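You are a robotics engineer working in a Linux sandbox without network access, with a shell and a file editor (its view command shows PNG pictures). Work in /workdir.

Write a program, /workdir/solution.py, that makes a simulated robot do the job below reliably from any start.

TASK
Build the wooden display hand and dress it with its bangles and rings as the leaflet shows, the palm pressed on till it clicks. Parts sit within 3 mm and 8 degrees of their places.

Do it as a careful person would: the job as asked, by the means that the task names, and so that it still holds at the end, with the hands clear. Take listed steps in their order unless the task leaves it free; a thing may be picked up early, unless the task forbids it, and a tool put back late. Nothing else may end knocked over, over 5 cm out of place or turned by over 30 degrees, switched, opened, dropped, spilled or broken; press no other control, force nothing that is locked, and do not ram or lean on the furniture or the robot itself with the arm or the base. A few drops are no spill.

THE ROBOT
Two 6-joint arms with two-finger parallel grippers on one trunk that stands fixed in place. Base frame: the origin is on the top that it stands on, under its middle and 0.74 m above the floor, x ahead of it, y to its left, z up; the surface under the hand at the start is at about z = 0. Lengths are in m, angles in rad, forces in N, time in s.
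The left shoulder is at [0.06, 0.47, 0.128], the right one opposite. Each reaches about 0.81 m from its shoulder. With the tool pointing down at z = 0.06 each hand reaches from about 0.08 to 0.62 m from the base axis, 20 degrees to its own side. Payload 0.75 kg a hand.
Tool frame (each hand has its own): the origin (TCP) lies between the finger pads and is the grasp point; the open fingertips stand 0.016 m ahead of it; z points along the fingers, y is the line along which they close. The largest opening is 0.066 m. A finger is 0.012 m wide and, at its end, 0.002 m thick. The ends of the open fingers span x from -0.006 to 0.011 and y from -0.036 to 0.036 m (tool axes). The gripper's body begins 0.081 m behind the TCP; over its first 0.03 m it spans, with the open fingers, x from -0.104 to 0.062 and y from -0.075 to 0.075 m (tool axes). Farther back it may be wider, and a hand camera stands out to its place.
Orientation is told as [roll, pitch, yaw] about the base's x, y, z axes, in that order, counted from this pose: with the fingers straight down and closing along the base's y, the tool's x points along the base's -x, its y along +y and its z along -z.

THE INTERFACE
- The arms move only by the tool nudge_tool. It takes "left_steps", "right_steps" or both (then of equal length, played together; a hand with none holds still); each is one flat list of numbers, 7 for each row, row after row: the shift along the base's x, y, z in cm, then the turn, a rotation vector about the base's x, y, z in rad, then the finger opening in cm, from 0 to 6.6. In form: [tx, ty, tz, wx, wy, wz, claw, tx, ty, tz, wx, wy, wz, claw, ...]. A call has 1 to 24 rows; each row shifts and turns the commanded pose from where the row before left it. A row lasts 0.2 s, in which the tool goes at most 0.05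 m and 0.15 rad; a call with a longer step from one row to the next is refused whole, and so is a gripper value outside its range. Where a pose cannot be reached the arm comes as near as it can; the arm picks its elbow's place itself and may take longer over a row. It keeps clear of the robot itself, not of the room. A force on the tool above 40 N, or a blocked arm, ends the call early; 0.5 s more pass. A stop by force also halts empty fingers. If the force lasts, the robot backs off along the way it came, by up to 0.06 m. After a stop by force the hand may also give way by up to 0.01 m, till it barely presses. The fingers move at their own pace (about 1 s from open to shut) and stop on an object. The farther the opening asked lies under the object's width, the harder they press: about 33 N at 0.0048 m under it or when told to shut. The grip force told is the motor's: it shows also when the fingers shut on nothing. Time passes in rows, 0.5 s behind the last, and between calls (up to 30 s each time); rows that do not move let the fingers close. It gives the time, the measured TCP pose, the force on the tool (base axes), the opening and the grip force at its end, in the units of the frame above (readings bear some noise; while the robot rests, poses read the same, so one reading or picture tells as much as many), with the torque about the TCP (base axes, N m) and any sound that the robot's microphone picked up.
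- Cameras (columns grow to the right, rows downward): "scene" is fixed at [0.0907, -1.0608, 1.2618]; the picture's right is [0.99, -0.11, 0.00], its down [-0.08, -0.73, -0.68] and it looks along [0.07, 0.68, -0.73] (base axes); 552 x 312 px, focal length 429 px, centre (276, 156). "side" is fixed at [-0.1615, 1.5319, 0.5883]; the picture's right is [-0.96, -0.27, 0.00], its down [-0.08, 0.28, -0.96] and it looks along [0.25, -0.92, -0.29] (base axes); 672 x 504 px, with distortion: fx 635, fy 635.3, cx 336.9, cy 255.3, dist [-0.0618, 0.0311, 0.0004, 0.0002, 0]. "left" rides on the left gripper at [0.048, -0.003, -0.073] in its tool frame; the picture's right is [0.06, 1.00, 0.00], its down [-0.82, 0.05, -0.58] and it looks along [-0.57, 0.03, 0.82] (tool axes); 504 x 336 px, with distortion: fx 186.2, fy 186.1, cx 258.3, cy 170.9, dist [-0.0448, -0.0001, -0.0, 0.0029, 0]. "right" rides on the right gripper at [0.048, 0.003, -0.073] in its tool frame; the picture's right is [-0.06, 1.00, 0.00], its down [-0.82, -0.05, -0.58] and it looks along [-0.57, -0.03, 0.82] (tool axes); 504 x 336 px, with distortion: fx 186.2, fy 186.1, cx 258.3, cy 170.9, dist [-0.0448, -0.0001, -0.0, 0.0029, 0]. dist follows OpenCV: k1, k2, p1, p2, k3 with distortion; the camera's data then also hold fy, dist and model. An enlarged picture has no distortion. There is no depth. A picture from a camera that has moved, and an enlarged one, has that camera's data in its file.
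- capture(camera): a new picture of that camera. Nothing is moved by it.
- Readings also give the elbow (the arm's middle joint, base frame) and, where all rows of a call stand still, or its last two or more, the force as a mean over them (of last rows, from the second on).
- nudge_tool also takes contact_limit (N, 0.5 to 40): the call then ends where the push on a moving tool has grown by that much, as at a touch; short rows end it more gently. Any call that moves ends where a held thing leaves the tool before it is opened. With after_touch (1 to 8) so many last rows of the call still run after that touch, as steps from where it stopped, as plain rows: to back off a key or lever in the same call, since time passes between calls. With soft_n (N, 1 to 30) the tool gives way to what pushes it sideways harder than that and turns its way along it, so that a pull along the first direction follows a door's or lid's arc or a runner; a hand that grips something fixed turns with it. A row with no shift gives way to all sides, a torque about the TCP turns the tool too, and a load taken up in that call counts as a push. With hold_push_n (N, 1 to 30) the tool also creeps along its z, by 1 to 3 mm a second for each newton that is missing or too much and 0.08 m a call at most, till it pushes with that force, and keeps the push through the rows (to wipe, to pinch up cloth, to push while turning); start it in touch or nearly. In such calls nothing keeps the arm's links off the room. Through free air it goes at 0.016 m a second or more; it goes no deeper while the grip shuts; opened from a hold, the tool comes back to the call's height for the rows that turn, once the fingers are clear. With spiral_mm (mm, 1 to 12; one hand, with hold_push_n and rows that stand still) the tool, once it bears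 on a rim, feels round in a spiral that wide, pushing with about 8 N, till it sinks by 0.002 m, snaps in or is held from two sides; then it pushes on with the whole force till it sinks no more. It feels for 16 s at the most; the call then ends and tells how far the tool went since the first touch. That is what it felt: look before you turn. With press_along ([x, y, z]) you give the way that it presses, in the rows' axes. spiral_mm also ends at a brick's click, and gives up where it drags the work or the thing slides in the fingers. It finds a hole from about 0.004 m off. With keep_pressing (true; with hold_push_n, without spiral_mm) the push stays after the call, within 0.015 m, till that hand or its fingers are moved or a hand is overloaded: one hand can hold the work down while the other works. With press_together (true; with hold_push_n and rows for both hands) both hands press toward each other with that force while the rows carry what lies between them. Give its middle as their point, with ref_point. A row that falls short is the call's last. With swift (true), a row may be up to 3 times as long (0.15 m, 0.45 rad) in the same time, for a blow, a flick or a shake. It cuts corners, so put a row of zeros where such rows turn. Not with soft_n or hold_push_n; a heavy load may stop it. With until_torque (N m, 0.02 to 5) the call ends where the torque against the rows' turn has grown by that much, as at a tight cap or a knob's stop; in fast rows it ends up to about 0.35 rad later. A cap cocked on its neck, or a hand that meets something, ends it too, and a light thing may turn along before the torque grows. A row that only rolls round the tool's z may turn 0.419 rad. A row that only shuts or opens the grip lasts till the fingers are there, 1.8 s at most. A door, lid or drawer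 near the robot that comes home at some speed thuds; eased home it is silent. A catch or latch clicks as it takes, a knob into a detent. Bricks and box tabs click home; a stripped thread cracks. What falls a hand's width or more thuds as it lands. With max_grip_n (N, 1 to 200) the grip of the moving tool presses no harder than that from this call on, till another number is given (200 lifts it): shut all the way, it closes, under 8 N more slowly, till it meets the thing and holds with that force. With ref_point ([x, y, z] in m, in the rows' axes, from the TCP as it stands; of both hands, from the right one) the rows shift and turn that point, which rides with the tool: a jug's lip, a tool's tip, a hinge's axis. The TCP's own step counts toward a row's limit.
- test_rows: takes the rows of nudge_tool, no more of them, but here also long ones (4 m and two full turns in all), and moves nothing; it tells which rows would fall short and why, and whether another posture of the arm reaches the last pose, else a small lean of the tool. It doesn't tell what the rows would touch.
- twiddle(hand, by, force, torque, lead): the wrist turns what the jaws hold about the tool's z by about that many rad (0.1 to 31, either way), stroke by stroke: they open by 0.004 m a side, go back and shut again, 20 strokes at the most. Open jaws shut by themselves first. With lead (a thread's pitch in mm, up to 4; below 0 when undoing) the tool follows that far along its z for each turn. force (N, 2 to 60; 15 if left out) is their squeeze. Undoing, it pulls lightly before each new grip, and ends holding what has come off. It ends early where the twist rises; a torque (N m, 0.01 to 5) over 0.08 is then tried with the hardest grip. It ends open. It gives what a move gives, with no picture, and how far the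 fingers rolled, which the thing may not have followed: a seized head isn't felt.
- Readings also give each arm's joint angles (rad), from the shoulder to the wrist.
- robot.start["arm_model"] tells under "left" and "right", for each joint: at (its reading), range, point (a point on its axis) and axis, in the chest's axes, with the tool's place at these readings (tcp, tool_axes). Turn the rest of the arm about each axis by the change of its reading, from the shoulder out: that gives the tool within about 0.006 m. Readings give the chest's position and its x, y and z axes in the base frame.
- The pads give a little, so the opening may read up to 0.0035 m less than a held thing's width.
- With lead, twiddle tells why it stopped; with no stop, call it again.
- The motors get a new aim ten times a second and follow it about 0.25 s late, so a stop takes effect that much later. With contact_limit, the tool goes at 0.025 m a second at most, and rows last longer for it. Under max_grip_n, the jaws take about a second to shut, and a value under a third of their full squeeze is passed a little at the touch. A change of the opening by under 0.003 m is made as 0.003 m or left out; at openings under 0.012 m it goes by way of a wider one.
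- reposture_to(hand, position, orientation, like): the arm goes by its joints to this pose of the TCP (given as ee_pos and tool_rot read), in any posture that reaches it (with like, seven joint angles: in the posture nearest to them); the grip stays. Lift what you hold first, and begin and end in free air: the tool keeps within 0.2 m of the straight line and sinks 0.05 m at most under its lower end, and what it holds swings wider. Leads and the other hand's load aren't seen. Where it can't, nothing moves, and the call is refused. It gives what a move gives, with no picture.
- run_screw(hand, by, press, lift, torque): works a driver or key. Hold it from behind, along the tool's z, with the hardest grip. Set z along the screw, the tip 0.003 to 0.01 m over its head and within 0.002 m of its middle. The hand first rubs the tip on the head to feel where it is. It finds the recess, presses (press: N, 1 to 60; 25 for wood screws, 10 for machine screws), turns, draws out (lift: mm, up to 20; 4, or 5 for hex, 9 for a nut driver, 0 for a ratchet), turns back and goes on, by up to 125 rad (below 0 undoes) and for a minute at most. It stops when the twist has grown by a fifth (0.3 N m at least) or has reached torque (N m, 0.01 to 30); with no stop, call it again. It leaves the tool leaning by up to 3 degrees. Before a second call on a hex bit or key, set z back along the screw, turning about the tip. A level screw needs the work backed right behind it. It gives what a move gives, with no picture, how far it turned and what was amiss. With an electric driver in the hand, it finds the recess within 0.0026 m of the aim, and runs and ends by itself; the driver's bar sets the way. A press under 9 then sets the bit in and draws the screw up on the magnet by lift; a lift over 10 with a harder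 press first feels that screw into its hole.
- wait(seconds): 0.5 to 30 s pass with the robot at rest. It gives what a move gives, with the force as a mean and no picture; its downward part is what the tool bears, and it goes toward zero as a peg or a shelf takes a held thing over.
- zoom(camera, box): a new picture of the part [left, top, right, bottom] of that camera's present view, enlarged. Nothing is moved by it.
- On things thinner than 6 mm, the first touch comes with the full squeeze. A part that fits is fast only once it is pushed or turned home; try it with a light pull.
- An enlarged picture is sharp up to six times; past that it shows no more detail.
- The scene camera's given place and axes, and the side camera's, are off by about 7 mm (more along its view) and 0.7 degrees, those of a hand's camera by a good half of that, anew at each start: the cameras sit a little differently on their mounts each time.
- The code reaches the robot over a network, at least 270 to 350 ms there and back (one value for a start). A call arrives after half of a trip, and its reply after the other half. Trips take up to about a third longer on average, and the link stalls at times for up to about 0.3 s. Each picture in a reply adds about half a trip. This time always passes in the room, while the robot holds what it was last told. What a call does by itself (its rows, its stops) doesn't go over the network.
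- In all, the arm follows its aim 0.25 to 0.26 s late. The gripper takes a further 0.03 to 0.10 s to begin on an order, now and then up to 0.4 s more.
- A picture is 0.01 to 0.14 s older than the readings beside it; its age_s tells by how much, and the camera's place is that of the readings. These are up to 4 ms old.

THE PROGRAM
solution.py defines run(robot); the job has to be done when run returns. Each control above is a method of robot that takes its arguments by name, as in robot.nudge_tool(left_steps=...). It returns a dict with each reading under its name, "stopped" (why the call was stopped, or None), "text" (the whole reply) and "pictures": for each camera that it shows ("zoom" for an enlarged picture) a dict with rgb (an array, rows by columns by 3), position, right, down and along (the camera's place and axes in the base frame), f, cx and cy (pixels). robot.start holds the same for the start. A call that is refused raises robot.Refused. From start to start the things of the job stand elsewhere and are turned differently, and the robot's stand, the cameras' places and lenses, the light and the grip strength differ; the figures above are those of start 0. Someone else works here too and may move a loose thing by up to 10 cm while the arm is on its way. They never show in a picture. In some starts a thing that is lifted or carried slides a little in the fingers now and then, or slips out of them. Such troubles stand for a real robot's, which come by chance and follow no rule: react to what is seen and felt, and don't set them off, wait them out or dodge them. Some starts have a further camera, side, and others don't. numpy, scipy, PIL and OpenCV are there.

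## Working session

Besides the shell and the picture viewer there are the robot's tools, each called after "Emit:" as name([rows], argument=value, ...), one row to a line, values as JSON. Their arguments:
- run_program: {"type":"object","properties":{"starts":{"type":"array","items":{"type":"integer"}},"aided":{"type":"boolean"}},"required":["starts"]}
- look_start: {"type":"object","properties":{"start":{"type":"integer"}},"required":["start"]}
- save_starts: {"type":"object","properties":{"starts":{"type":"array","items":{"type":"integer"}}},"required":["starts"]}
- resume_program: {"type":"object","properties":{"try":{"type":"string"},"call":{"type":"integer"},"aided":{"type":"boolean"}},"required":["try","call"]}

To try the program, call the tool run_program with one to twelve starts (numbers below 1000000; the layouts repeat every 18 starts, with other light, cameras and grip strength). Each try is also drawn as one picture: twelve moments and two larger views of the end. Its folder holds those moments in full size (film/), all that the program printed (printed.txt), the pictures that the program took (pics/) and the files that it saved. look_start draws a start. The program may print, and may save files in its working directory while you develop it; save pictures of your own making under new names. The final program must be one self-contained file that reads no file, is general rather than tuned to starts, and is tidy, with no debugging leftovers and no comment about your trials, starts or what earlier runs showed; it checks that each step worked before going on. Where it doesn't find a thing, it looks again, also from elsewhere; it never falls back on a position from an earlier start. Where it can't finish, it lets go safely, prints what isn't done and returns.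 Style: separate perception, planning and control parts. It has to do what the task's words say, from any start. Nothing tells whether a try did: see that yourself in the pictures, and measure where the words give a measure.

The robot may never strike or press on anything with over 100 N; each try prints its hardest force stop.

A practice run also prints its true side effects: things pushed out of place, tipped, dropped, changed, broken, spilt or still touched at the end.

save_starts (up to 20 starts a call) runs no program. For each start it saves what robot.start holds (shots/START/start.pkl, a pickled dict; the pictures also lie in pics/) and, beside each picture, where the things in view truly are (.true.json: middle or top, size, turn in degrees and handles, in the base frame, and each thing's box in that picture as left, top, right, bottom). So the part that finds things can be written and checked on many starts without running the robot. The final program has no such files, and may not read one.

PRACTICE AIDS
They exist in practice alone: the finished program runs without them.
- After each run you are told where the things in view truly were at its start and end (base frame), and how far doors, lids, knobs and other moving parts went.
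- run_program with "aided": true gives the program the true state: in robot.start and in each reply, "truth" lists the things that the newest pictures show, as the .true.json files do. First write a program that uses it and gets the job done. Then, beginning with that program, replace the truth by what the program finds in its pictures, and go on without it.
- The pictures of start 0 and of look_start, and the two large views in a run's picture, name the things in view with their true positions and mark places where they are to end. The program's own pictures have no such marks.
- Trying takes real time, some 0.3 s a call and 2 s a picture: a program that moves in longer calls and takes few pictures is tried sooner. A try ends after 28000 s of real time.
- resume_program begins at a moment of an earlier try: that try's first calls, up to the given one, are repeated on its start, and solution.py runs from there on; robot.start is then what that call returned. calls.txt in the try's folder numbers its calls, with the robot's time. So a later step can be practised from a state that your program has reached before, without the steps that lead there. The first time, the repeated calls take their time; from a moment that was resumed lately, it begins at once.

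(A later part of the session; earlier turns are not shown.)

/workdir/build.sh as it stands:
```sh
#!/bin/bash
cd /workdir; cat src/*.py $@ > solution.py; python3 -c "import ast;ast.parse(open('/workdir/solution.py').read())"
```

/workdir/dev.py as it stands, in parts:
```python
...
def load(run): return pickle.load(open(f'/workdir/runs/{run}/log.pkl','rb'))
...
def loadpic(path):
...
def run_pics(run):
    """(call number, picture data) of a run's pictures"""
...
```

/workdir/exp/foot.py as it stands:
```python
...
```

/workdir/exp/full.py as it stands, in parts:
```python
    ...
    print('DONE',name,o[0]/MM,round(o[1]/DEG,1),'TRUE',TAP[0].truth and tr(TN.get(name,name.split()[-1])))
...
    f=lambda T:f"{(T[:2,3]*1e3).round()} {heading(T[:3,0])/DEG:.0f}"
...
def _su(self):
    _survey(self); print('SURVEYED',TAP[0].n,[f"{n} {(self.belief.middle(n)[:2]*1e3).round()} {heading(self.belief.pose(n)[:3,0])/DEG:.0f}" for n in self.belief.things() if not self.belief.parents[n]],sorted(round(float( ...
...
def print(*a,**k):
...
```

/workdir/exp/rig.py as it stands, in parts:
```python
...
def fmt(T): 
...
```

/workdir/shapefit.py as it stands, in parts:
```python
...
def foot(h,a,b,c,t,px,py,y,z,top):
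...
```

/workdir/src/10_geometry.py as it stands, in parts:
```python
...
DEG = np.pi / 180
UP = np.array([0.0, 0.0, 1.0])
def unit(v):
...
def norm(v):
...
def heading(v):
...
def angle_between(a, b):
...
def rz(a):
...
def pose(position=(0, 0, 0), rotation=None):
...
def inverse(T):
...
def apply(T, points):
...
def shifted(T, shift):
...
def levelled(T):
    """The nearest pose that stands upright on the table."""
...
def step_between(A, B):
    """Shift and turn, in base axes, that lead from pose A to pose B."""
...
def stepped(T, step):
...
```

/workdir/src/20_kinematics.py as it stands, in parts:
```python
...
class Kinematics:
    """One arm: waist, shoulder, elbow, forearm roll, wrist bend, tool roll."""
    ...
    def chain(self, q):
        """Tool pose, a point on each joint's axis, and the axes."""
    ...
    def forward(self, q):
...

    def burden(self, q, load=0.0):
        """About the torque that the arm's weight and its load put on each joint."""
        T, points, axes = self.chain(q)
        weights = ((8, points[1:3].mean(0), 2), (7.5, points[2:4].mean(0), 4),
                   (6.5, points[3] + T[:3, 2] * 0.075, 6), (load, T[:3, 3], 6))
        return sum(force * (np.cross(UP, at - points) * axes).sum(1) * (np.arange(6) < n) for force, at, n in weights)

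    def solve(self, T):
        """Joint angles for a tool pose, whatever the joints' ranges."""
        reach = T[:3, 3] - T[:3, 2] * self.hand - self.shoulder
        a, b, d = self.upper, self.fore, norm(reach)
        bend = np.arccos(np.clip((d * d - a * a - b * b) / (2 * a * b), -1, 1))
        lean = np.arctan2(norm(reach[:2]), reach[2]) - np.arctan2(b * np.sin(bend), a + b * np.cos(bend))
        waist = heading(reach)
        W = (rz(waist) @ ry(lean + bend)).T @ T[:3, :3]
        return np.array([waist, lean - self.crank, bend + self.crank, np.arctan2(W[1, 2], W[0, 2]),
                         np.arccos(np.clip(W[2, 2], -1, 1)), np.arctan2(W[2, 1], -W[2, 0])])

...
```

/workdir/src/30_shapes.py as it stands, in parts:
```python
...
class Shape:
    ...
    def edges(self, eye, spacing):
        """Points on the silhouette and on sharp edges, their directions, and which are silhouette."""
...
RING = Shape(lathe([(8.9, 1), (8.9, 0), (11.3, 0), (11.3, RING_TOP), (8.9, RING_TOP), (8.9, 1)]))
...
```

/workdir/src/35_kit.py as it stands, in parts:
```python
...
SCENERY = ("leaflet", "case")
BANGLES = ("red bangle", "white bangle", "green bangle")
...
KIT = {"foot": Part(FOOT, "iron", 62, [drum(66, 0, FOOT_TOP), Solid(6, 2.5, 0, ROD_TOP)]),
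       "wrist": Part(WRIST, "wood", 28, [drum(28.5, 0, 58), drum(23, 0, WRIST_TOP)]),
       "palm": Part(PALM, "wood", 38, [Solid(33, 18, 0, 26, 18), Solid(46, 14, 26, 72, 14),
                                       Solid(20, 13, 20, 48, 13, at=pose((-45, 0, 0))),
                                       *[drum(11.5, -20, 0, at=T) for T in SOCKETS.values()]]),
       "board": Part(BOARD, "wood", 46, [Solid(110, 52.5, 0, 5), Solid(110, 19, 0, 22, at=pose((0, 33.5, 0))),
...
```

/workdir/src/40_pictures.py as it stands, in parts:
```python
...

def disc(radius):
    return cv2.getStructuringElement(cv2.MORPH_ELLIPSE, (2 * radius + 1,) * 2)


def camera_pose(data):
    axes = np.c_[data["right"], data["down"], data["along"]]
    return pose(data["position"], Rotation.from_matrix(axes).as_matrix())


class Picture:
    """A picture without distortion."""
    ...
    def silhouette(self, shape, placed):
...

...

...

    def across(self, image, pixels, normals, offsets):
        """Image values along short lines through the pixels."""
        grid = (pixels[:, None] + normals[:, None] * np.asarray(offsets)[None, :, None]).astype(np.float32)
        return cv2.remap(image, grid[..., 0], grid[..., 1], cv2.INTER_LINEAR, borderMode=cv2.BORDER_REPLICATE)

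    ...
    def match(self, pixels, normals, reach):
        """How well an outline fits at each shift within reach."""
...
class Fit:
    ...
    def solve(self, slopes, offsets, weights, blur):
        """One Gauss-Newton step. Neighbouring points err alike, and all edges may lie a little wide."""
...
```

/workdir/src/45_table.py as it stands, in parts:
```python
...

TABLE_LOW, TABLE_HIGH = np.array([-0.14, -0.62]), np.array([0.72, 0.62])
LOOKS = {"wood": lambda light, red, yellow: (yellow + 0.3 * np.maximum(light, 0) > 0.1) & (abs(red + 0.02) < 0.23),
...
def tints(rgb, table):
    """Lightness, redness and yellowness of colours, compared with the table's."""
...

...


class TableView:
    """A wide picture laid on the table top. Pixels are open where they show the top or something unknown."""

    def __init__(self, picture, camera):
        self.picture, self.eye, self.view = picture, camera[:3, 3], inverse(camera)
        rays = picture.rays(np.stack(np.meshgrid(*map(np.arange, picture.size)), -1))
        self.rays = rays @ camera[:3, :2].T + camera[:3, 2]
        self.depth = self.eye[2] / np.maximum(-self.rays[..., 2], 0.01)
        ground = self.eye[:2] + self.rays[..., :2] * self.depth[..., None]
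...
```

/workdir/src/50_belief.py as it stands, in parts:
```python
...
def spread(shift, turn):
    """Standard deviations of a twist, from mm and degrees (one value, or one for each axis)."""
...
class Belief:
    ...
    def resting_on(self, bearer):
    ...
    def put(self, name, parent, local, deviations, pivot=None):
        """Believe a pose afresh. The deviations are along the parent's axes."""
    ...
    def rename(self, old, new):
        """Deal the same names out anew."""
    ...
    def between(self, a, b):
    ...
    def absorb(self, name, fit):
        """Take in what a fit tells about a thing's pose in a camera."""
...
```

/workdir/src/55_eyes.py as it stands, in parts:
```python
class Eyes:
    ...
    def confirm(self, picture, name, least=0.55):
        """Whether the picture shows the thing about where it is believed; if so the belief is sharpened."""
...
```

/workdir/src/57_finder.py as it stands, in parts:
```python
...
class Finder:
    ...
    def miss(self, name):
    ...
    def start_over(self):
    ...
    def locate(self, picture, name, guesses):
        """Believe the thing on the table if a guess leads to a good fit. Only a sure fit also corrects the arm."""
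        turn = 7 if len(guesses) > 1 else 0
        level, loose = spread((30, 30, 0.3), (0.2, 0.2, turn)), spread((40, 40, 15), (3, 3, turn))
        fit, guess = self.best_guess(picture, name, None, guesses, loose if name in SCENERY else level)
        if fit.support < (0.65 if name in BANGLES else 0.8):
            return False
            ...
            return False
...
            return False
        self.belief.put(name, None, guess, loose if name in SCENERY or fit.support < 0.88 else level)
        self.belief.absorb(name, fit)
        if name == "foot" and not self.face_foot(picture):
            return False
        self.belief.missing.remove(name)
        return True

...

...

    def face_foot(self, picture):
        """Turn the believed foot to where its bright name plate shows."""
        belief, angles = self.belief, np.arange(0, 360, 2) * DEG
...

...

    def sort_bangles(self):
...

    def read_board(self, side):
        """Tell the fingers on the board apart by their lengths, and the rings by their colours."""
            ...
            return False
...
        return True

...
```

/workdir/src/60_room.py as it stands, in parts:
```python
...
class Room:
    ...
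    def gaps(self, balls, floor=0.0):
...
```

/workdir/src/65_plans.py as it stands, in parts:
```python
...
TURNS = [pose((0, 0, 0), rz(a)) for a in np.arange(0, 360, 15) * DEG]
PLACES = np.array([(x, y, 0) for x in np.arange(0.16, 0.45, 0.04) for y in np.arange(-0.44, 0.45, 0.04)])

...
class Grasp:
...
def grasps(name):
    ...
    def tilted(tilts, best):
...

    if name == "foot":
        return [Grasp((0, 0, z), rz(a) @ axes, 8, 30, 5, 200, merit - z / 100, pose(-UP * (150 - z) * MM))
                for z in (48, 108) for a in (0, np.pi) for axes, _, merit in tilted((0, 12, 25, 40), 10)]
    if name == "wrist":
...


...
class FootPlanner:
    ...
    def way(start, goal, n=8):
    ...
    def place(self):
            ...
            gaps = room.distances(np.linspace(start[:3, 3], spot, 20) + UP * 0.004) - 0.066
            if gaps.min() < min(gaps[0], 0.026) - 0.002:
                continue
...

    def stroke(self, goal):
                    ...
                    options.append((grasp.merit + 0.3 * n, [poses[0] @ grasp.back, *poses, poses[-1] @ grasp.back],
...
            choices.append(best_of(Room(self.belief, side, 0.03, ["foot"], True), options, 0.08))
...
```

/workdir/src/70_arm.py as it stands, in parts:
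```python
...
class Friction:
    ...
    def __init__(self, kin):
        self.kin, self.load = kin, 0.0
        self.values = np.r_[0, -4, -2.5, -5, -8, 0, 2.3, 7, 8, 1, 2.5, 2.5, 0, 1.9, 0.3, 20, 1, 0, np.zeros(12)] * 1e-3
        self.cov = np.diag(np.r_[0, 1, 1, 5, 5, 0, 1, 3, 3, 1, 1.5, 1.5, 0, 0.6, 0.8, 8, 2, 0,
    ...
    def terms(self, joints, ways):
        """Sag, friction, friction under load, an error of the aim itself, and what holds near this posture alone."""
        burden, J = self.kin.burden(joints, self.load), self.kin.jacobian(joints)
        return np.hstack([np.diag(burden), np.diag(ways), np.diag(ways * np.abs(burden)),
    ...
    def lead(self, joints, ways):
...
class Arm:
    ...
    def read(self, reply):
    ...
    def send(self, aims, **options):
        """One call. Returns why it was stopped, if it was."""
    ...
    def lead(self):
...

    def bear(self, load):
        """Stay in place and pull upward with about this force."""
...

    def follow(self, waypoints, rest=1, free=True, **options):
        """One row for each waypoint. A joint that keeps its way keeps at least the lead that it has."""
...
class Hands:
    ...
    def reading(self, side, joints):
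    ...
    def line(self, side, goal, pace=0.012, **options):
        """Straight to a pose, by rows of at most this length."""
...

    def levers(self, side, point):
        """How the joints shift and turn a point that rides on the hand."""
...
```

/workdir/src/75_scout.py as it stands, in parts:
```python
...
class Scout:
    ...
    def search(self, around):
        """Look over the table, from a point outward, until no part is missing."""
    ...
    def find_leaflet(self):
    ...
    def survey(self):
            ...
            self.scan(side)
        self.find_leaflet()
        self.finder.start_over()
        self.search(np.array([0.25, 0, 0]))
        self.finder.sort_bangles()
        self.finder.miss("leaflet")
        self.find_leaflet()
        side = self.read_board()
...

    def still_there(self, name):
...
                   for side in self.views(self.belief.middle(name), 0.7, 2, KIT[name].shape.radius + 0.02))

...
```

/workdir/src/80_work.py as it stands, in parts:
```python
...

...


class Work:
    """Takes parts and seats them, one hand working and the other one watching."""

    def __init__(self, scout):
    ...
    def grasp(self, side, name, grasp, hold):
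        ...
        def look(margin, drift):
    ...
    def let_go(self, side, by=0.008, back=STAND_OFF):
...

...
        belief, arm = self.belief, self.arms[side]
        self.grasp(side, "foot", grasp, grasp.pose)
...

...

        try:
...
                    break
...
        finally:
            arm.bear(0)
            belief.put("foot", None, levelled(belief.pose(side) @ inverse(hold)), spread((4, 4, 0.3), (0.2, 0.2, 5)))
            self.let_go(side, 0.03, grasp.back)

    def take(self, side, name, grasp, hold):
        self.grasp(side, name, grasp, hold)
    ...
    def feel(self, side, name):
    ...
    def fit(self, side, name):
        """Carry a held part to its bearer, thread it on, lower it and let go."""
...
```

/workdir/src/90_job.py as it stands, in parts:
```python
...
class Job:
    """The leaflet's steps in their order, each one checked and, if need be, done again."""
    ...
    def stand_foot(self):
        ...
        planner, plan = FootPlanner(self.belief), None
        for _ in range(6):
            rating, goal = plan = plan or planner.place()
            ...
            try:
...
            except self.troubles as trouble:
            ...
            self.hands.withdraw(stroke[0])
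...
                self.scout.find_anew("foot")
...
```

View /workdir/tmp/m.png

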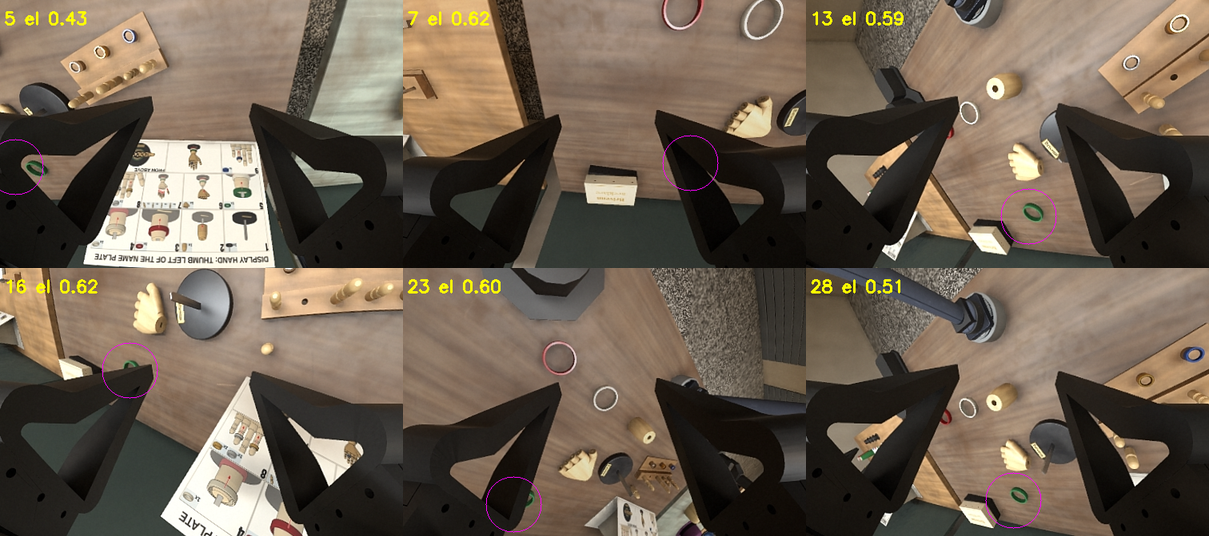

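```bash
cd /workdir && cat > ed.py <<'E'
def sub(f,a,b):
    f='/workdir/'+f; s=open(f).read(); assert s.count(a)==1,(f,s.count(a),a[:70]); open(f,'w').write(s.replace(a,b))
def cut(f,a,b,new):
    """replace from a up to (not including) b"""
    f='/workdir/'+f; s=open(f).read(); assert s.count(a)==1,(f,s.count(a),a[:70]); i=s.index(a); j=s.index(b,i) if b else len(s); open(f,'w').write(s[:i]+new+s[j:])
E
python3 - <<'E'
from ed import *
sub('src/75_scout.py','''        self.finder.miss("leaflet")
        for y in''','''        for y in''')
sub('src/75_scout.py','''        self.search(np.array([0.25, 0, 0]))
        self.finder.sort_bangles()
        self.find_leaflet()''','''        self.find_leaflet()
        self.finder.start_over()
        self.search(np.array([0.25, 0, 0]))
        self.finder.sort_bangles()
        self.finder.miss("leaflet")
        self.find_leaflet()''')
sub('src/75_scout.py','''    def still_there(self, name):
        return any(self.eyes.look(side, name, least=0.7)
''','''    def still_there(self, name):
        return any(self.finder.recognise(side, name)
''')
sub('src/40_pictures.py','''    def across(self, image''','''    def surroundings(self, mask):
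        return cv2.dilate(mask, disc(12)) > cv2.dilate(mask, disc(4))

    def clutter(self, area):
        """The share of an area that lies on edges."""
        gx, gy = (cv2.Sobel(self.tones[..., 0], -1, a, 1 - a, scale=0.25) for a in (1, 0))
        return np.mean((np.hypot(gx, gy) / (self.tones[..., 0] + 60))[area] > 0.06)

    def across(self, image''')
sub('src/45_table.py','''def disc(radius):
    return cv2.getStructuringElement(cv2.MORPH_ELLIPSE, (2 * radius + 1,) * 2)


''','')
sub('src/40_pictures.py','''def camera_pose(data):''','''def disc(radius):
    return cv2.getStructuringElement(cv2.MORPH_ELLIPSE, (2 * radius + 1,) * 2)


def camera_pose(data):''')
sub('src/45_table.py','[-0.17, -0.62]','[-0.14, -0.62]')
cut('src/57_finder.py','''        self.belief.put(name, None, guess, loose if name in SCENERY or''','''    def face_foot''','''        mask = picture.silhouette(KIT[name].shape, fit.placed)
        if picture.clutter(picture.surroundings(mask)) > 0.5 or name in BANGLES and not self.same_bangle(name, picture, mask):
            return False
        self.belief.put(name, None, guess, loose if name in SCENERY or fit.support < 0.88 else level)
        self.belief.absorb(name, fit)
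        if name == "foot" and not self.face_foot(picture):
            return False
        self.belief.missing.remove(name)
        return True

    def same_bangle(self, name, picture, mask):
        """Whether a bangle is nearest in colour to the one that was first given this name."""
        redness = np.tanh(tint(picture, mask)[1] / 0.3)
        self.redness.setdefault(name, redness)
        return min(self.redness, key=lambda other: abs(self.redness[other] - redness)) == name

    def recognise(self, side, name):
        """Whether a close picture shows a thing about where it is believed."""
        picture = self.eyes.picture(side, apply(self.belief.pose(name), KIT[name].skin))
        return self.eyes.confirm(picture, name, 0.7) and (name != "foot" or self.face_foot(picture))

''')
cut('src/57_finder.py','''    def tint(self''','''    def read_board''','''    def sort_bangles(self):
        found = sorted(BANGLES, key=self.redness.get, reverse=True)
        self.belief.rename(found, BANGLES)
        self.redness = {new: self.redness[old] for old, new in zip(found, BANGLES)}

''')
sub('src/57_finder.py','''        belief.rename(sorted(rings, key=lambda name: -self.tint(picture, name)[2]), rings)
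''','''        masks = {name: picture.silhouette(RING, belief.between(picture.camera, name)) for name in rings}
        belief.rename(sorted(rings, key=lambda name: -tint(picture, masks[name])[2]), rings)
''')
sub('src/45_table.py','''class TableView:''','''def tint(picture, mask):
    """The colour of a patch, compared with what lies around it."""
    return tints(picture.rgb[mask > 0].mean(0), np.median(picture.rgb[picture.surroundings(mask)], 0))


class TableView:''')
cut('src/80_work.py','''    def slide(self''','''    def take(self''','''    def slide(self, side, grasp, start, goal):
        """Slide the foot by its rod. It is too heavy to lift, and it turns only while it is shuffled in circles."""
        belief, arm = self.belief, self.arms[side]
        self.grasp(side, "foot", grasp, grasp.pose)
        hold, step = inverse(start) @ belief.pose(side), step_between(start, goal)
        pace, done = 1 / (int(max(norm(step[:3]) / 0.07, norm(step[3:]) / 0.35)) + 1), 0.0

        def circle(shares, radii):
            poses = [shifted(stepped(start, step * share), rz(30 * DEG * i)[:, 0] * radius)
                     for i, (share, radius) in enumerate(np.linspace(*zip(shares, radii), 13))]
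            arm.follow([self.hands.reading(side, arm.kin.solve(T @ hold)) for T in poses[1:]], rest=0, free=False)

        try:
            arm.bear(PAYLOAD)
            for lap in range(int(2 / pace) + 2):
                lagging = arm.opening > grasp.width + 0.002
                shares = (done, done if lagging else min(done + pace, 1))
                circle(shares, (SHUFFLE if lap else 0, SHUFFLE))
                done = shares[1]
                self.feel(side, "foot")
                if done > 0.999 and arm.opening < grasp.width + 0.002:
                    break
            circle((done, done), (SHUFFLE, 0))
        finally:
            arm.bear(0)
            belief.put("foot", None, levelled(belief.pose(side) @ inverse(hold)), spread((4, 4, 0.3), (0.2, 0.2, 5)))
            self.let_go(side, 0.03, grasp.back)

''')
sub('src/80_work.py','''

class Work:''','''
PAYLOAD = 7.0
SHUFFLE = 0.016


class Work:''')
sub('src/65_plans.py','(side, grasp, way[:n])))','(side, grasp, way[0], way[n - 1])))')
sub('src/65_plans.py','min(gaps[0], 0.022) - 0.002','min(gaps[0], 0.026) - 0.002')
sub('src/90_job.py','for attempt in range(6):','for _ in range(6):')
sub('src/90_job.py','self.work.slide(*stroke, min(8 + attempt, 11))','self.work.slide(*stroke)')
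sub('src/90_job.py','''if not self.belief.resting_on("foot") or not self.scout.still_there("foot"):''','''if not self.scout.still_there("foot"):''')
cut('exp/full.py','def _sl(','def _su(','''def _sl(self,side,grasp,a,b):
    f=lambda T:f"{(T[:2,3]*1e3).round()} {heading(T[:3,0])/DEG:.0f}"
    print('SLIDE',side,f(a),'->',f(b),'tilt %.0f z %.0f'%(angle_between(grasp.pose[:3,2],-UP)/DEG,grasp.pose[2,3]*1e3)); _slide(self,side,grasp,a,b); print('SLID',f(self.belief.pose('foot')))
''')
open('exp/foot.py','w').write('''Job.mount=lambda s,n:None
Job.review=lambda s:print('FOOTEND',fmt(s.belief.pose('foot')))
''')
E
./build.sh exp/rig.py exp/full.py exp/foot.py
python3 - <<'E'
from dev import *
P=dict(run_pics('021_start1'))
for n in (9,44,68,333,426,430,6,8,14,17):
    p=Picture(loadpic(P[n]),'x'); m=np.zeros(p.size[::-1],np.uint8); cv2.circle(m,tuple(p.size//2),70,1,-1); print(n,round(p.clutter(p.surroundings(m)),2),end='; ')
E
```

```text
9 0.04; 44 0.52; 68 0.73; 333 0.77; 426 0.62; 430 0.0; 6 0.19; 8 0.25; 14 0.07; 17 0.23; 
```

```bash
cd /workdir && sed -i 's/picture.surroundings(mask)) > 0.5 /picture.surroundings(mask)) > 0.45 /' src/57_finder.py && ./build.sh exp/rig.py exp/full.py exp/foot.py
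```

```text
(no output)
```

Emit:
run_program(starts=[1,4,9,11], aided=true)

```text
start 1: the program ran to its end; ended at 301 s after 152 calls; force stops 0; side effects: none; picture: runs/022_start1/film.png
truly, at the start (base frame, m): display foot middle [0.351, 0.036, 0.06], turned 15.0 degrees; wooden wrist middle [0.184, -0.035, 0.038], turned -27.0 degrees; resin bangle middle [0.181, -0.344, 0.008], turned 95.0 degrees; resin bangle middle [0.182, -0.195, 0.008], turned -2.0 degrees; resin bangle middle [0.566, -0.181, 0.008], turned -139.0 degrees; wooden thumb middle [0.396, 0.196, 0.032], turned 31.0 degrees; medium wooden finger middle [0.275, 0.348, 0.049], turned -73.0 degrees; long wooden finger middle [0.3, 0.266, 0.056], turned -73.0 degrees; medium wooden finger middle [0.325, 0.183, 0.049], turned -73.0 degrees; short wooden finger middle [0.288, 0.307, 0.041], turned -73.0 degrees; band ring middle [0.244, 0.249, 0.023], turned -73.0 degrees; band ring middle [0.264, 0.182, 0.023], turned -73.0 degrees; band ring middle [0.223, 0.316, 0.023], turned -73.0 degrees; wooden palm middle [0.381, -0.104, 0.015], turned -14.0 degrees; necklace case middle [0.66, -0.44, 0.053], turned -87.0 degrees; leaflet middle [0.584, 0.372, 0.133], turned -97.0 degrees
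truly, at the end (base frame, m): display foot middle [0.285, 0.046, 0.06], turned 98.0 degrees; wooden wrist middle [0.184, -0.035, 0.038], turned -27.0 degrees; resin bangle middle [0.181, -0.344, 0.008], turned 95.0 degrees; resin bangle middle [0.182, -0.195, 0.008], turned -2.0 degrees; resin bangle middle [0.566, -0.181, 0.008], turned -139.0 degrees; wooden thumb middle [0.396, 0.196, 0.032], turned 31.0 degrees; medium wooden finger middle [0.275, 0.348, 0.049], turned -73.0 degrees; long wooden finger middle [0.3, 0.266, 0.056], turned -73.0 degrees; medium wooden finger middle [0.325, 0.183, 0.049], turned -73.0 degrees; band ring middle [0.244, 0.249, 0.023], turned -73.0 degrees; band ring middle [0.264, 0.182, 0.023], turned -73.0 degrees; wooden palm middle [0.381, -0.104, 0.015], turned -14.0 degrees; peg board middle [0.268, 0.256, 0.012], turned -73.0 degrees; leaflet middle [0.584, 0.372, 0.133], turned -97.0 degrees; necklace case middle [0.66, -0.44, 0.053], turned -87.0 degrees
[120] Moving the foot: the left arm was stopped: stopped in row 8 (left hand): the held thing left the tool; the commanded pose is now the measured one.
[147] Moving the foot: the foot has slipped out of the jaws.
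[152] Not done: wrist, red bangle, white bangle, green bangle, palm, thumb, index, middle, third, little, gold ring, silver ring, blue ring.

start 4: the program ran to its end; ended at 358 s after 161 calls; force stops 0; side effects: none; picture: runs/022_start4/film.png
truly, at the start (base frame, m): display foot middle [0.284, 0.135, 0.06], turned 26.0 degrees; wooden wrist middle [0.054, -0.096, 0.038], turned -174.0 degrees; resin bangle middle [0.239, -0.295, 0.008], turned 58.0 degrees; resin bangle middle [0.375, -0.046, 0.008], turned 154.0 degrees; resin bangle middle [0.5, -0.198, 0.008], turned 145.0 degrees; wooden thumb middle [0.345, 0.472, 0.032], turned 150.0 degrees; medium wooden finger middle [0.278, 0.473, 0.049], turned -87.0 degrees; long wooden finger middle [0.283, 0.387, 0.056], turned -87.0 degrees; medium wooden finger middle [0.288, 0.301, 0.049], turned -87.0 degrees; short wooden finger middle [0.281, 0.43, 0.041], turned -87.0 degrees; band ring middle [0.224, 0.384, 0.023], turned -87.0 degrees; band ring middle [0.228, 0.314, 0.023], turned -87.0 degrees; band ring middle [0.22, 0.454, 0.023], turned -87.0 degrees; wooden palm middle [0.076, -0.208, 0.015], turned -11.0 degrees; peg board middle [0.249, 0.385, 0.012], turned -87.0 degrees; leaflet middle [0.632, 0.41, 0.133], turned -91.0 degrees
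truly, at the end (base frame, m): display foot middle [0.268, 0.121, 0.06], turned 97.0 degrees; wooden wrist middle [0.054, -0.096, 0.038], turned -174.0 degrees; resin bangle middle [0.239, -0.295, 0.008], turned 58.0 degrees; resin bangle middle [0.375, -0.046, 0.008], turned 154.0 degrees; resin bangle middle [0.5, -0.198, 0.008], turned 145.0 degrees; wooden thumb middle [0.345, 0.472, 0.032], turned 150.0 degrees; medium wooden finger middle [0.278, 0.473, 0.049], turned -87.0 degrees; long wooden finger middle [0.283, 0.387, 0.056], turned -87.0 degrees; medium wooden finger middle [0.288, 0.301, 0.049], turned -87.0 degrees; short wooden finger middle [0.281, 0.43, 0.041], turned -87.0 degrees; band ring middle [0.224, 0.384, 0.023], turned -87.0 degrees; band ring middle [0.228, 0.314, 0.023], turned -87.0 degrees; band ring middle [0.22, 0.454, 0.023], turned -87.0 degrees; wooden palm middle [0.076, -0.208, 0.015], turned -11.0 degrees; peg board middle [0.249, 0.385, 0.012], turned -87.0 degrees; leaflet middle [0.632, 0.41, 0.133], turned -91.0 degrees
[104] Moving the foot: the left arm was stopped: stopped in row 9 (left hand): the held thing left the tool; the commanded pose is now the measured one.
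[130] Moving the foot: the left arm was stopped: stopped in row 11 (left hand): the held thing left the tool; the commanded pose is now the measured one.
[156] Moving the foot: the left arm was stopped: stopped in row 11 (left hand): the held thing left the tool; the commanded pose is now the measured one.
[161] Not done: wrist, red bangle, white bangle, green bangle, palm, thumb, index, middle, third, little, gold ring, silver ring, blue ring.

start 9: the program ran to its end; ended at 123 s after 59 calls; force stops 0; side effects: none; picture: runs/022_start9/film.png
truly, at the start (base frame, m): display foot middle [0.442, -0.006, 0.06], turned 18.0 degrees; wooden wrist middle [0.122, -0.28, 0.038], turned -91.0 degrees; resin bangle middle [0.248, -0.396, 0.008], turned 40.0 degrees; resin bangle middle [0.282, -0.238, 0.008], turned 174.0 degrees; resin bangle middle [0.476, -0.311, 0.008], turned 141.0 degrees; wooden thumb middle [0.385, 0.131, 0.032], turned 44.0 degrees; medium wooden finger middle [0.284, 0.339, 0.049], turned -92.0 degrees; long wooden finger middle [0.281, 0.253, 0.056], turned -92.0 degrees; medium wooden finger middle [0.278, 0.167, 0.049], turned -92.0 degrees; short wooden finger middle [0.282, 0.296, 0.041], turned -92.0 degrees; band ring middle [0.222, 0.255, 0.023], turned -92.0 degrees; band ring middle [0.22, 0.185, 0.023], turned -92.0 degrees; band ring middle [0.224, 0.325, 0.023], turned -92.0 degrees; wooden palm middle [0.256, -0.032, 0.015], turned 45.0 degrees; leaflet middle [0.537, 0.369, 0.133], turned -89.0 degrees; peg board middle [0.247, 0.254, 0.012], turned -92.0 degrees
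truly, at the end (base frame, m): display foot middle [0.391, -0.071, 0.06], turned 93.0 degrees; wooden wrist middle [0.122, -0.28, 0.038], turned -91.0 degrees; resin bangle middle [0.248, -0.396, 0.008], turned 40.0 degrees; resin bangle middle [0.282, -0.238, 0.008], turned 174.0 degrees; resin bangle middle [0.476, -0.311, 0.008], turned 141.0 degrees; wooden thumb middle [0.385, 0.131, 0.032], turned 44.0 degrees; medium wooden finger middle [0.284, 0.339, 0.049], turned -92.0 degrees; long wooden finger middle [0.281, 0.253, 0.056], turned -92.0 degrees; medium wooden finger middle [0.278, 0.167, 0.049], turned -92.0 degrees; short wooden finger middle [0.282, 0.296, 0.041], turned -92.0 degrees; band ring middle [0.222, 0.255, 0.023], turned -92.0 degrees; band ring middle [0.22, 0.185, 0.023], turned -92.0 degrees; band ring middle [0.224, 0.325, 0.023], turned -92.0 degrees; wooden palm middle [0.256, -0.032, 0.015], turned 45.0 degrees; leaflet middle [0.537, 0.369, 0.133], turned -89.0 degrees; peg board middle [0.247, 0.254, 0.012], turned -92.0 degrees
[59] Not done: wrist, red bangle, white bangle, green bangle, palm, thumb, index, middle, third, little, gold ring, silver ring, blue ring.

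start 11: the program ran to its end; ended at 188 s after 90 calls; force stops 0; side effects: none; picture: runs/022_start11/film.png
truly, at the start (base frame, m): display foot middle [0.404, -0.096, 0.06], turned -102.0 degrees; wooden wrist middle [0.136, -0.321, 0.038], turned -14.0 degrees; resin bangle middle [0.218, -0.495, 0.008], turned -50.0 degrees; resin bangle middle [0.376, -0.364, 0.008], turned 121.0 degrees; resin bangle middle [0.342, -0.506, 0.008], turned 85.0 degrees; wooden thumb middle [0.207, -0.041, 0.032], turned 71.0 degrees; medium wooden finger middle [0.213, 0.24, 0.049], turned -61.0 degrees; long wooden finger middle [0.255, 0.165, 0.056], turned -61.0 degrees; medium wooden finger middle [0.297, 0.09, 0.049], turned -61.0 degrees; short wooden finger middle [0.234, 0.202, 0.041], turned -61.0 degrees; band ring middle [0.204, 0.136, 0.023], turned -61.0 degrees; band ring middle [0.238, 0.075, 0.023], turned -61.0 degrees; band ring middle [0.169, 0.197, 0.023], turned -61.0 degrees; wooden palm middle [0.211, -0.191, 0.015], turned 40.0 degrees; peg board middle [0.226, 0.149, 0.012], turned -61.0 degrees; leaflet middle [0.594, 0.243, 0.133], turned -107.0 degrees
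truly, at the end (base frame, m): display foot middle [0.294, -0.035, 0.06], turned 156.0 degrees; wooden wrist middle [0.136, -0.321, 0.038], turned -14.0 degrees; resin bangle middle [0.218, -0.495, 0.008], turned -50.0 degrees; resin bangle middle [0.376, -0.364, 0.008], turned 121.0 degrees; resin bangle middle [0.342, -0.506, 0.008], turned 85.0 degrees; wooden thumb middle [0.207, -0.041, 0.032], turned 71.0 degrees; medium wooden finger middle [0.213, 0.24, 0.049], turned -61.0 degrees; long wooden finger middle [0.255, 0.165, 0.056], turned -61.0 degrees; medium wooden finger middle [0.297, 0.09, 0.049], turned -61.0 degrees; short wooden finger middle [0.234, 0.202, 0.041], turned -61.0 degrees; band ring middle [0.204, 0.136, 0.023], turned -61.0 degrees; band ring middle [0.238, 0.075, 0.023], turned -61.0 degrees; band ring middle [0.169, 0.197, 0.023], turned -61.0 degrees; wooden palm middle [0.211, -0.191, 0.015], turned 40.0 degrees; peg board middle [0.226, 0.149, 0.012], turned -61.0 degrees; leaflet middle [0.594, 0.243, 0.133], turned -107.0 degrees
[57] Moving the foot: the foot has slipped out of the jaws.
[90] Not done: wrist, red bangle, white bangle, green bangle, palm, thumb, index, middle, third, little, gold ring, silver ring, blue ring.
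```

```bash
cd /workdir; for s in 1 4 9 11; do echo "--- $s"; grep -E "SURVEYED|SLID|FOOTEND|circle" runs/022_start$s/log.txt | sed -E 's/SURVEYED ([0-9]+).*/SURVEYED \1/; s/.*circle.* op ([0-9.]+).*/ \1/' | tr '\n' ' ' | sed 's/SLIDE/\nSLIDE/g; s/FOOTEND/\nFOOTEND/'; echo; done
```

```text
--- 1
SURVEYED 103 
SLIDE left [352.  36.] 15 -> [280.  40.] 105 tilt 0 z 56  4.9  4.9  3.1  0.0 
SLIDE left [307.  65.] 62 -> [280.  40.] 107 tilt 12 z 57  5.2  4.9  1.2 
FOOTEND [293.4  23.1  -0.1] [  0.4  -0.5 103.5] 
--- 4
SURVEYED 89 
SLIDE left [286. 138.] 27 -> [240.  40.] -168 tilt 12 z 57  5.0  5.0  0.0 
SLIDE left [273. 130.] 61 -> [280.  80.] -179 tilt 12 z 57  5.3  0.0 
SLIDE left [272. 127.] 78 -> [280.  80.] -177 tilt 12 z 57  5.3  0.0 
FOOTEND [275.8 101.9  -0. ] [  0.3  -0.3 102. ] 
--- 9
SURVEYED 35 
SLIDE right [445. -12.] 18 -> [400. -80.] 93 tilt 25 z 57  5.1  5.1  5.3  5.3  5.0 SLID [395. -83.] 94 
FOOTEND [393.7 -77.8  -0. ] [-0.1 -0.1 93.8] 
--- 11
SURVEYED 35 
SLIDE right [405. -95.] -102 -> [360. -80.] 153 tilt 12 z 57  5.0  5.0  0.0 
SLIDE right [399. -91.] -145 -> [320. -40.] 155 tilt 12 z 57  5.5  3.4  1.3  1.3 SLID [321. -45.] 155 
FOOTEND [297.1 -34.8  -0.1] [ -0.2   0.  155.3] 
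```

```bash
cd /workdir && python3 - <<'E'
from dev import *
import re
st=pickle.load(open('shots/4/start.pkl','rb'))
for run,a,b in (('022_start4',99,106),('022_start4',126,132),('022_start11',52,59),('022_start11',76,86),('022_start9',44,54)):
    st=pickle.load(open(f"shots/{run.split('start')[1]}/start.pkl",'rb'))
    L={int(m.group(1)):m.group(2)+m.group(3) for l in open(f'runs/{run}/log.txt') if (m:=re.match(r'\s+\[(\d+)\] \d+s . \S*?(\w+) rows.*( op.*)',l))}
    print(run)
    for m in pickle.load(open(f'runs/{run}/moves.pkl','rb')):
        if a<=m['n']<=b:
            k=Kinematics(st['arm_model'][m['side']],np.array(st['chest position'])); T=k.forward(m['q'])
            print(m['n'],(T[:3,3]*1e3).round(),'aim-pos',(step_between(T,m['aim'])*[1e3,1e3,1e3,57,57,57]).round(),'F',m['F'].round(),np.round(m['T'],1),L[m['n']])
E
```

```text
022_start4
99 [284. 112.  50.] aim-pos [13.  2. 28. -3. -2.  2.] F [  3. -15. -13.] [-0.1  0.  -0.2] circle op 5.0/31
100 [282. 104.  47.] aim-pos [11. -1. 31. -4. -3.  1.] F [  4. -15. -15.] [-0.1 -0.  -0. ] circle op 5.0/30
101 [260.  84.  56.] aim-pos [ 0. -0. -0. -0. -0. -0.] F [ 0. -0. -1.] [-0.1 -0.  -0. ] circle op 0.0/24
102 [259.  83.  57.] aim-pos [ 2. -1.  6. -1. -0.  0.] F [-1.  0. -2.] [ 0. -0.  0.] bear op 0.0/24
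103 [260.  83.  57.] aim-pos [ 1. -1.  6. -0. -0.  0.] F [ 3. -4. -2.] [ 0.1  0.2 -0. ] grip op 30.0/0
104 [270. 100. 164.] aim-pos [ 0.  2. 11. -1. -1.  0.] F [ 0.  0. -6.] [-0.2 -0.   0.1] line op 30.0/0
105 [272. 100. 199.] aim-pos [-2.  3. 11. -1. -1.  0.] F [-1.  0. -5.] [-0.2 -0.1 -0. ] travel op 30.0/0
106 [263. 178. 185.] aim-pos [-1.  3.  1. -0. -0. -0.] F [ 6. -6.  2.] [ 0.2  0.1 -0.1] travel op 66.0/0
022_start4
126 [276. 105.  52.] aim-pos [11.  5. 16. -1. -2.  2.] F [  2. -15.  -9.] [ 0.2  0.3 -0.1] circle op 5.3/31
127 [272.  89.  56.] aim-pos [-0. -0.  0.  0. -0. -0.] F [-1.  1. -1.] [-0.1 -0.1  0. ] circle op 0.0/24
128 [271.  89.  57.] aim-pos [-2. -2.  2. -0.  0.  0.] F [ 1.  1. -2.] [-0.2 -0.  -0.1] bear op 0.0/24
129 [270.  89.  56.] aim-pos [-1. -2.  2. -0.  0.  0.] F [-2.  3. -2.] [-0.2 -0.1  0. ] grip op 30.0/0
130 [268. 106. 159.] aim-pos [ 0.  1. 10. -1. -0.  0.] F [ 1.  1. -5.] [-0.2 -0.   0. ] line op 30.0/0
131 [269. 105. 197.] aim-pos [-1.  3. 11. -1. -1.  1.] F [-0. -2. -5.] [-0.2 -0.  -0. ] travel op 30.0/0
132 [251. 183. 186.] aim-pos [-2.  3.  0. -0. -0.  0.] F [ 5. -8.  3.] [ 0.2  0.1 -0. ] travel op 66.0/0
022_start11
52 [406. -90.  53.] aim-pos [12.  6. 13.  2. -2. -2.] F [-17. -14.  -1.] [ 0.1 -0.1  0.2] circle op 5.0/33
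53 [399. -88.  52.] aim-pos [12.  7. 15.  2. -2. -0.] F [-16. -16.   0.] [0.3 0.1 0.1] circle op 5.0/33
54 [398. -87.  53.] aim-pos [ 6.  9. 13.  2. -2. -0.] F [-11. -17.  -0.] [ 0.2 -0.1  0.1] circle op 0.0/28
55 [398. -87.  53.] aim-pos [ 2.  2.  7.  1. -1.  0.] F [8. 8. 8.] [-0.3  0.3 -0. ] bear op 0.0/28
56 [397. -88.  53.] aim-pos [ 2.  2.  8.  1. -1.  0.] F [ 0.  1. -0.] [ 0.1 -0.2  0.1] grip op 30.0/0
57 [379. -94. 154.] aim-pos [ 1.  2. 25.  2. -2.  0.] F [ 1. -0. -7.] [ 0.2 -0.2  0. ] line op 30.0/0
58 [379. -94. 197.] aim-pos [-0.  1. 25.  2. -2.  0.] F [ 0.  2. -7.] [ 0.2 -0.2 -0. ] travel op 30.0/0
59 [ 309. -115.  186.] aim-pos [-1. -1. 14.  2. -1. -0.] F [ 6. 11.  2.] [-0.2  0.2 -0.1] travel op 65.9/0
022_start11
76 [309. -41.  50.] aim-pos [ 3. 10. 13.  2. -1. -0.] F [ -9. -22.  -1.] [ 0.3 -0.1  0.2] circle op 1.3/33
77 [309. -41.  50.] aim-pos [ 1.  3.  8.  1. -0.  0.] F [4. 8. 6.] [-0.2  0.2 -0. ] bear op 1.3/33
78 [308. -40.  49.] aim-pos [ 2.  3.  8.  1. -1.  0.] F [1. 2. 1.] [-0.1 -0.  -0. ] grip op 31.3/0
79 [290. -27. 150.] aim-pos [-0.  1. 26.  3. -1.  0.] F [ 1. -1. -6.] [ 0.2 -0.2  0. ] line op 31.3/0
80 [291. -25. 198.] aim-pos [ 2.  1.  5.  0. -1. -0.] F [ -6. -17.  -6.] [ 0.3 -0.   0. ] travel op 31.3/0
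81 [238.   3. 189.] aim-pos [ 1.  1.  4.  1. -0. -0.] F [-0. -4.  0.] [-0.1  0.2  0. ] travel op 65.9/0
83 [ 400. -125.  167.] aim-pos [-2. -1. 21.  2. -2. -0.] F [13.  8.  0.] [-0.  -0.2 -0.2] travel op 65.9/0
85 [ 331. -204.  251.] aim-pos [-4. -1. 12.  1. -2.  0.] F [10.  4.  4.] [-0.   0.2  0.1] travel op 65.9/0
022_start9
44 [443.  -3.  56.] aim-pos [ 3.  4.  4.  1. -1.  0.] F [ -8. -11.   1.] [ 0.2 -0.2 -0. ] grip op 4.8/32
45 [443.  -3.  57.] aim-pos [ 5.  7. 40.  3. -3.  0.] F [  8.  13. -12.] [-0.2 -0.  -0.1] bear op 4.8/33
46 [432. -13.  56.] aim-pos [20. -2. 10.  1. -2. -0.] F [-20. -16.   1.] [-0.1 -0.1 -0.3] circle op 5.1/33
47 [422. -30.  55.] aim-pos [17.  0. 11.  1. -3. -1.] F [-20. -15.  -3.] [-0.  -0.3 -0.2] circle op 5.1/33
48 [410. -50.  54.] aim-pos [16.  3. 11.  2. -3. -1.] F [-20. -15.   0.] [-0.1 -0.1 -0.2] circle op 5.3/33
49 [400. -67.  54.] aim-pos [14.  2. 10.  2. -2. -1.] F [-20. -14.  -0.] [ 0.  -0.2 -0.2] circle op 5.3/33
50 [393. -73.  55.] aim-pos [ 7.  6. 36.  3. -4. -1.] F [11. 12. -8.] [ 0.1 -0.  -0.1] circle op 5.0/33
51 [392. -73.  55.] aim-pos [ 2.  2.  5.  0. -1. -0.] F [2. 4. 0.] [ 0.2 -0.5 -0.1] bear op 5.0/34
52 [391. -74.  55.] aim-pos [ 3.  3.  5.  1. -1. -0.] F [-2. -1.  0.] [ 0.1 -0.2 -0.1] grip op 34.9/0
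53 [ 395. -114.  150.] aim-pos [ 3. -0. 18.  2. -3. -0.] F [-1.  0. -6.] [ 0.2 -0.2 -0.1] line op 34.9/0
54 [ 397. -114.  203.] aim-pos [-1. -2. 19.  2. -2. -0.] F [-0. -1. -6.] [ 0.2 -0.2 -0. ] travel op 34.9/0
```

```bash
cd /workdir && python3 - <<'E'
from ed import *
cut('src/20_kinematics.py','    def burden(','    def solve(','''    def burden(self, q, pull=(0, 0, 0)):
        """About the torque on each joint from the arm's weight and from the force that the hand pulls with."""
        T, points, axes = self.chain(q)
        forces = ((8 * UP, points[1:3].mean(0), 2), (7.5 * UP, points[2:4].mean(0), 4),
                  (6.5 * UP, points[3] + T[:3, 2] * 0.075, 6), (pull, T[:3, 3], 6))
        return sum((np.cross(force, at - points) * axes).sum(1) * (np.arange(6) < n) for force, at, n in forces)

''')
sub('src/70_arm.py','self.kin, self.load = kin, 0.0','self.kin, self.pull = kin, np.zeros(3)')
sub('src/70_arm.py','np.r_[0, -4, -2.5,','np.r_[-9, -4, -2.5,')
sub('src/70_arm.py','self.kin.burden(joints, self.load)','self.kin.burden(joints, self.pull)')
cut('src/70_arm.py','    def bear(','    def follow(','''    def bear(self, pull):
        """Stay in place and pull with about this force."""
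        still = np.zeros(6)
        before = self.friction.lead(self.joints, still)
        self.friction.pull = pull
        ways = np.sign(self.friction.lead(self.joints, still) - before) / 2
        self.send([self.kin.forward(self.joints + self.friction.lead(self.joints, ways))] * 2)

''')
sub('src/70_arm.py','''    def levers(self''','''    def drag(self, side, goal, lift, force):
        """Straight to a pose against a rubbing load. Returns the force that this seems to need."""
        way = unit((goal - self.belief.pose(side))[:3, 3] * (1, 1, 0))
        self.arms[side].bear(UP * lift + way * force)
        self.line(side, goal, 0.008, rest=0, free=False)
        return np.clip(force + 300 * (goal - self.belief.pose(side))[:3, 3] @ way, 0, 12)

    def levers(self''')
cut('src/80_work.py','''    def slide(self''','''    def take(self''','''    def slide(self, side, grasp, start, goal):
        """Walk the foot by its rod. It is too heavy to lift, and it turns only while it slides to and fro."""
        belief, arm = self.belief, self.arms[side]
        self.grasp(side, "foot", grasp, grasp.pose)
        hold, step = inverse(start) @ belief.pose(side), step_between(start, goal)
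        paces, done, force = int(max(norm(step[:3]) / 0.02, norm(step[3:]) / 0.2)) + 1, 0, 4.0
        try:
            for beat in range(2 * paces + 2):
                keeping_up = arm.opening < grasp.width + 0.002
                done += keeping_up
                sway = pose((0, SWAY * (-1) ** beat * (done <= paces), 0))
                force = self.hands.drag(side, stepped(start, step * min(done / paces, 1)) @ sway @ hold, PAYLOAD, force)
                if done > paces or arm.opening < grasp.width - 0.001:
                    break
        finally:
            arm.bear(np.zeros(3))
            belief.put("foot", None, levelled(belief.pose(side) @ inverse(hold)), spread((6, 6, 0.3), (0.2, 0.2, 5)))
            self.let_go(side, 0.03, grasp.back)

''')
sub('src/80_work.py','SHUFFLE = 0.016','SWAY = 0.012')
sub('src/65_plans.py','rz(a) @ axes, 8, 30, 5, 200','rz(a) @ axes, 11, 30, 5, 200')
sub('src/65_plans.py','tilted((0, 12, 25, 40), 10)','tilted((12, 25, 40), 25)')
E
./build.sh exp/rig.py exp/full.py exp/foot.py
for s in 1 4; do awk '/SURVEYED/{exit} 1' runs/022_start$s/log.txt | grep GUESS | awk '$0 ~ /sup (0\.[7-9]|1\.0)/' | cut -c1-110; echo; done
```

```text
    [5] GUESS leaflet x60 sup 0.99 sh 0.73 sur 3.0 score 318 at [602.6 388.7 -22.8] [ -3.7   2.1 -93.6] 0.6s
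    [6] GUESS board x24 sup 0.99 sh 1.00 sur 1.2 score 752 at [277.4 247.9   0.9] [ -1.9  -0.7 -70.6] 1.0s
    [8] GUESS palm x24 sup 0.97 sh 0.92 sur 2.7 score 567 at [408.4 -49.2  37.4] [ 97.1 -11.4 -10.4] 0.9s
    [11] GUESS white bangle x1 sup 0.99 sh 0.66 sur 1.1 score 751 at [ 179.3 -347.4   -1. ] [-0.  -0.1  0.4] 0
    [14] GUESS leaflet x60 sup 0.89 sh 0.74 sur 3.0 score 277 at [590.9 377.6 -17.6] [ -4.7   3.1 -96.1] 1.5s
    [16] GUESS foot x24 sup 0.99 sh 1.00 sur 0.8 score 754 at [357.4  41.2   1.4] [-0.3 -0.1 16.9] 0.4s
    [17] GUESS wrist x1 sup 1.00 sh 1.00 sur 1.7 score 470 at [188.6 -33.1   0.4] [-0.4 -0.   0.2] 0.0s
    [19] GUESS leaflet x60 sup 1.00 sh 0.66 sur 1.9 score 367 at [582.  379.4   5.6] [ -3.2   3.1 -96.3] 1.5s
    [21] GUESS leaflet x60 sup 1.00 sh 0.71 sur 1.7 score 283 at [579.3 372.3   7.4] [ -2.6   2.2 -96.6] 1.8s
    [40] GUESS green bangle x1 sup 0.70 sh 1.00 sur 1.5 score 218 at [-149.3  400.1   -0.2] [ 0.  -0.1 -0. ] 0
    [52] GUESS case x24 sup 0.86 sh 1.00 sur 2.8 score 374 at [ 650.9 -443.6    2.2] [ 6.7  6.2 92.8] 0.7s
    [79] GUESS leaflet x60 sup 1.00 sh 0.79 sur 1.5 score 388 at [587.1 372.    3.1] [ -1.4   1.5 -96.7] 1.3s
    [95] GUESS green bangle x1 sup 0.96 sh 1.00 sur 0.9 score 918 at [ 569.  -183.     1.4] [ 0.3 -0.3  0.1] 0
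    [97] GUESS leaflet x60 sup 0.99 sh 0.82 sur 3.0 score 387 at [587.8 373.1  -5.2] [ -0.8   1.9 -95.5] 1.9s
    [103] GUESS thumb x1 sup 0.93 sh 1.00 sur 1.4 score 217 at [397.8 195.7  13.3] [0.2 0.2 0. ] 0.0s

    [6] GUESS foot x24 sup 0.99 sh 1.00 sur 1.7 score 412 at [288.4 139.8  -8.7] [ 0.8 -2.  24.7] 0.6s
    [7] GUESS board x24 sup 0.97 sh 1.00 sur 1.2 score 909 at [242.9 383.5   0. ] [ -0.2  -0.2 -87.6] 1.0s
    [11] GUESS red bangle x1 sup 0.97 sh 1.00 sur 1.1 score 999 at [ 231.7 -303.7   -6.4] [-1.3  1.6  0.7] 0.0
    [12] GUESS white bangle x1 sup 0.87 sh 0.96 sur 1.3 score 436 at [385.  -45.8  -0.8] [-0.3  0.  -0.4] 0.0s
    [16] GUESS leaflet x60 sup 1.00 sh 0.57 sur 2.6 score 211 at [625.1 416.2  -0.1] [ -2.5   1.6 -89.8] 1.5s
    [17] GUESS palm x24 sup 0.86 sh 0.65 sur 2.3 score 303 at [ 102.4 -170.4   24.6] [93.9 -8.7 -7.8] 1.1s
    [18] GUESS wrist x1 sup 1.00 sh 0.70 sur 2.3 score 266 at [  55.2 -101.6    3.2] [-0.8  0.2  0.3] 0.1s
    [20] GUESS leaflet x60 sup 0.97 sh 0.62 sur 1.2 score 274 at [634.  419.   -0.3] [  0.4   0.8 -89.5] 1.5s
    [23] GUESS leaflet x60 sup 1.00 sh 0.59 sur 3.8 score 222 at [631.7 414.3   3.1] [ -2.3   3.  -90.3] 1.5s
    [64] GUESS case x24 sup 0.83 sh 1.00 sur 1.3 score 406 at [ -69.2 -611.2   -1.8] [  0.1  -2.4 150.5] 0.9s
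    [69] GUESS green bangle x1 sup 0.98 sh 1.00 sur 1.2 score 451 at [ 510.4 -194.2    0.9] [-0.1 -0.2 -0. ] 0
    [71] GUESS leaflet x60 sup 1.00 sh 0.72 sur 1.5 score 333 at [625.6 416.7   6.8] [ -2.8   1.9 -90.7] 1.5s
    [73] GUESS leaflet x60 sup 1.00 sh 0.63 sur 2.6 score 251 at [628.3 420.2   3.8] [ -2.    2.  -89.7] 1.2s
    [76] GUESS leaflet x60 sup 1.00 sh 0.60 sur 3.3 score 225 at [624.7 414.6   1.5] [ -3.2   2.5 -90.1] 1.6s
    [81] GUESS leaflet x60 sup 1.00 sh 0.85 sur 2.8 score 383 at [626.3 418.4   1.6] [ -1.7   1.2 -90.6] 1.9s
    [89] GUESS thumb x1 sup 0.95 sh 1.00 sur 1.5 score 201 at [342.  476.6  13.2] [-0.3 -0.   0. ] 0.0s
```

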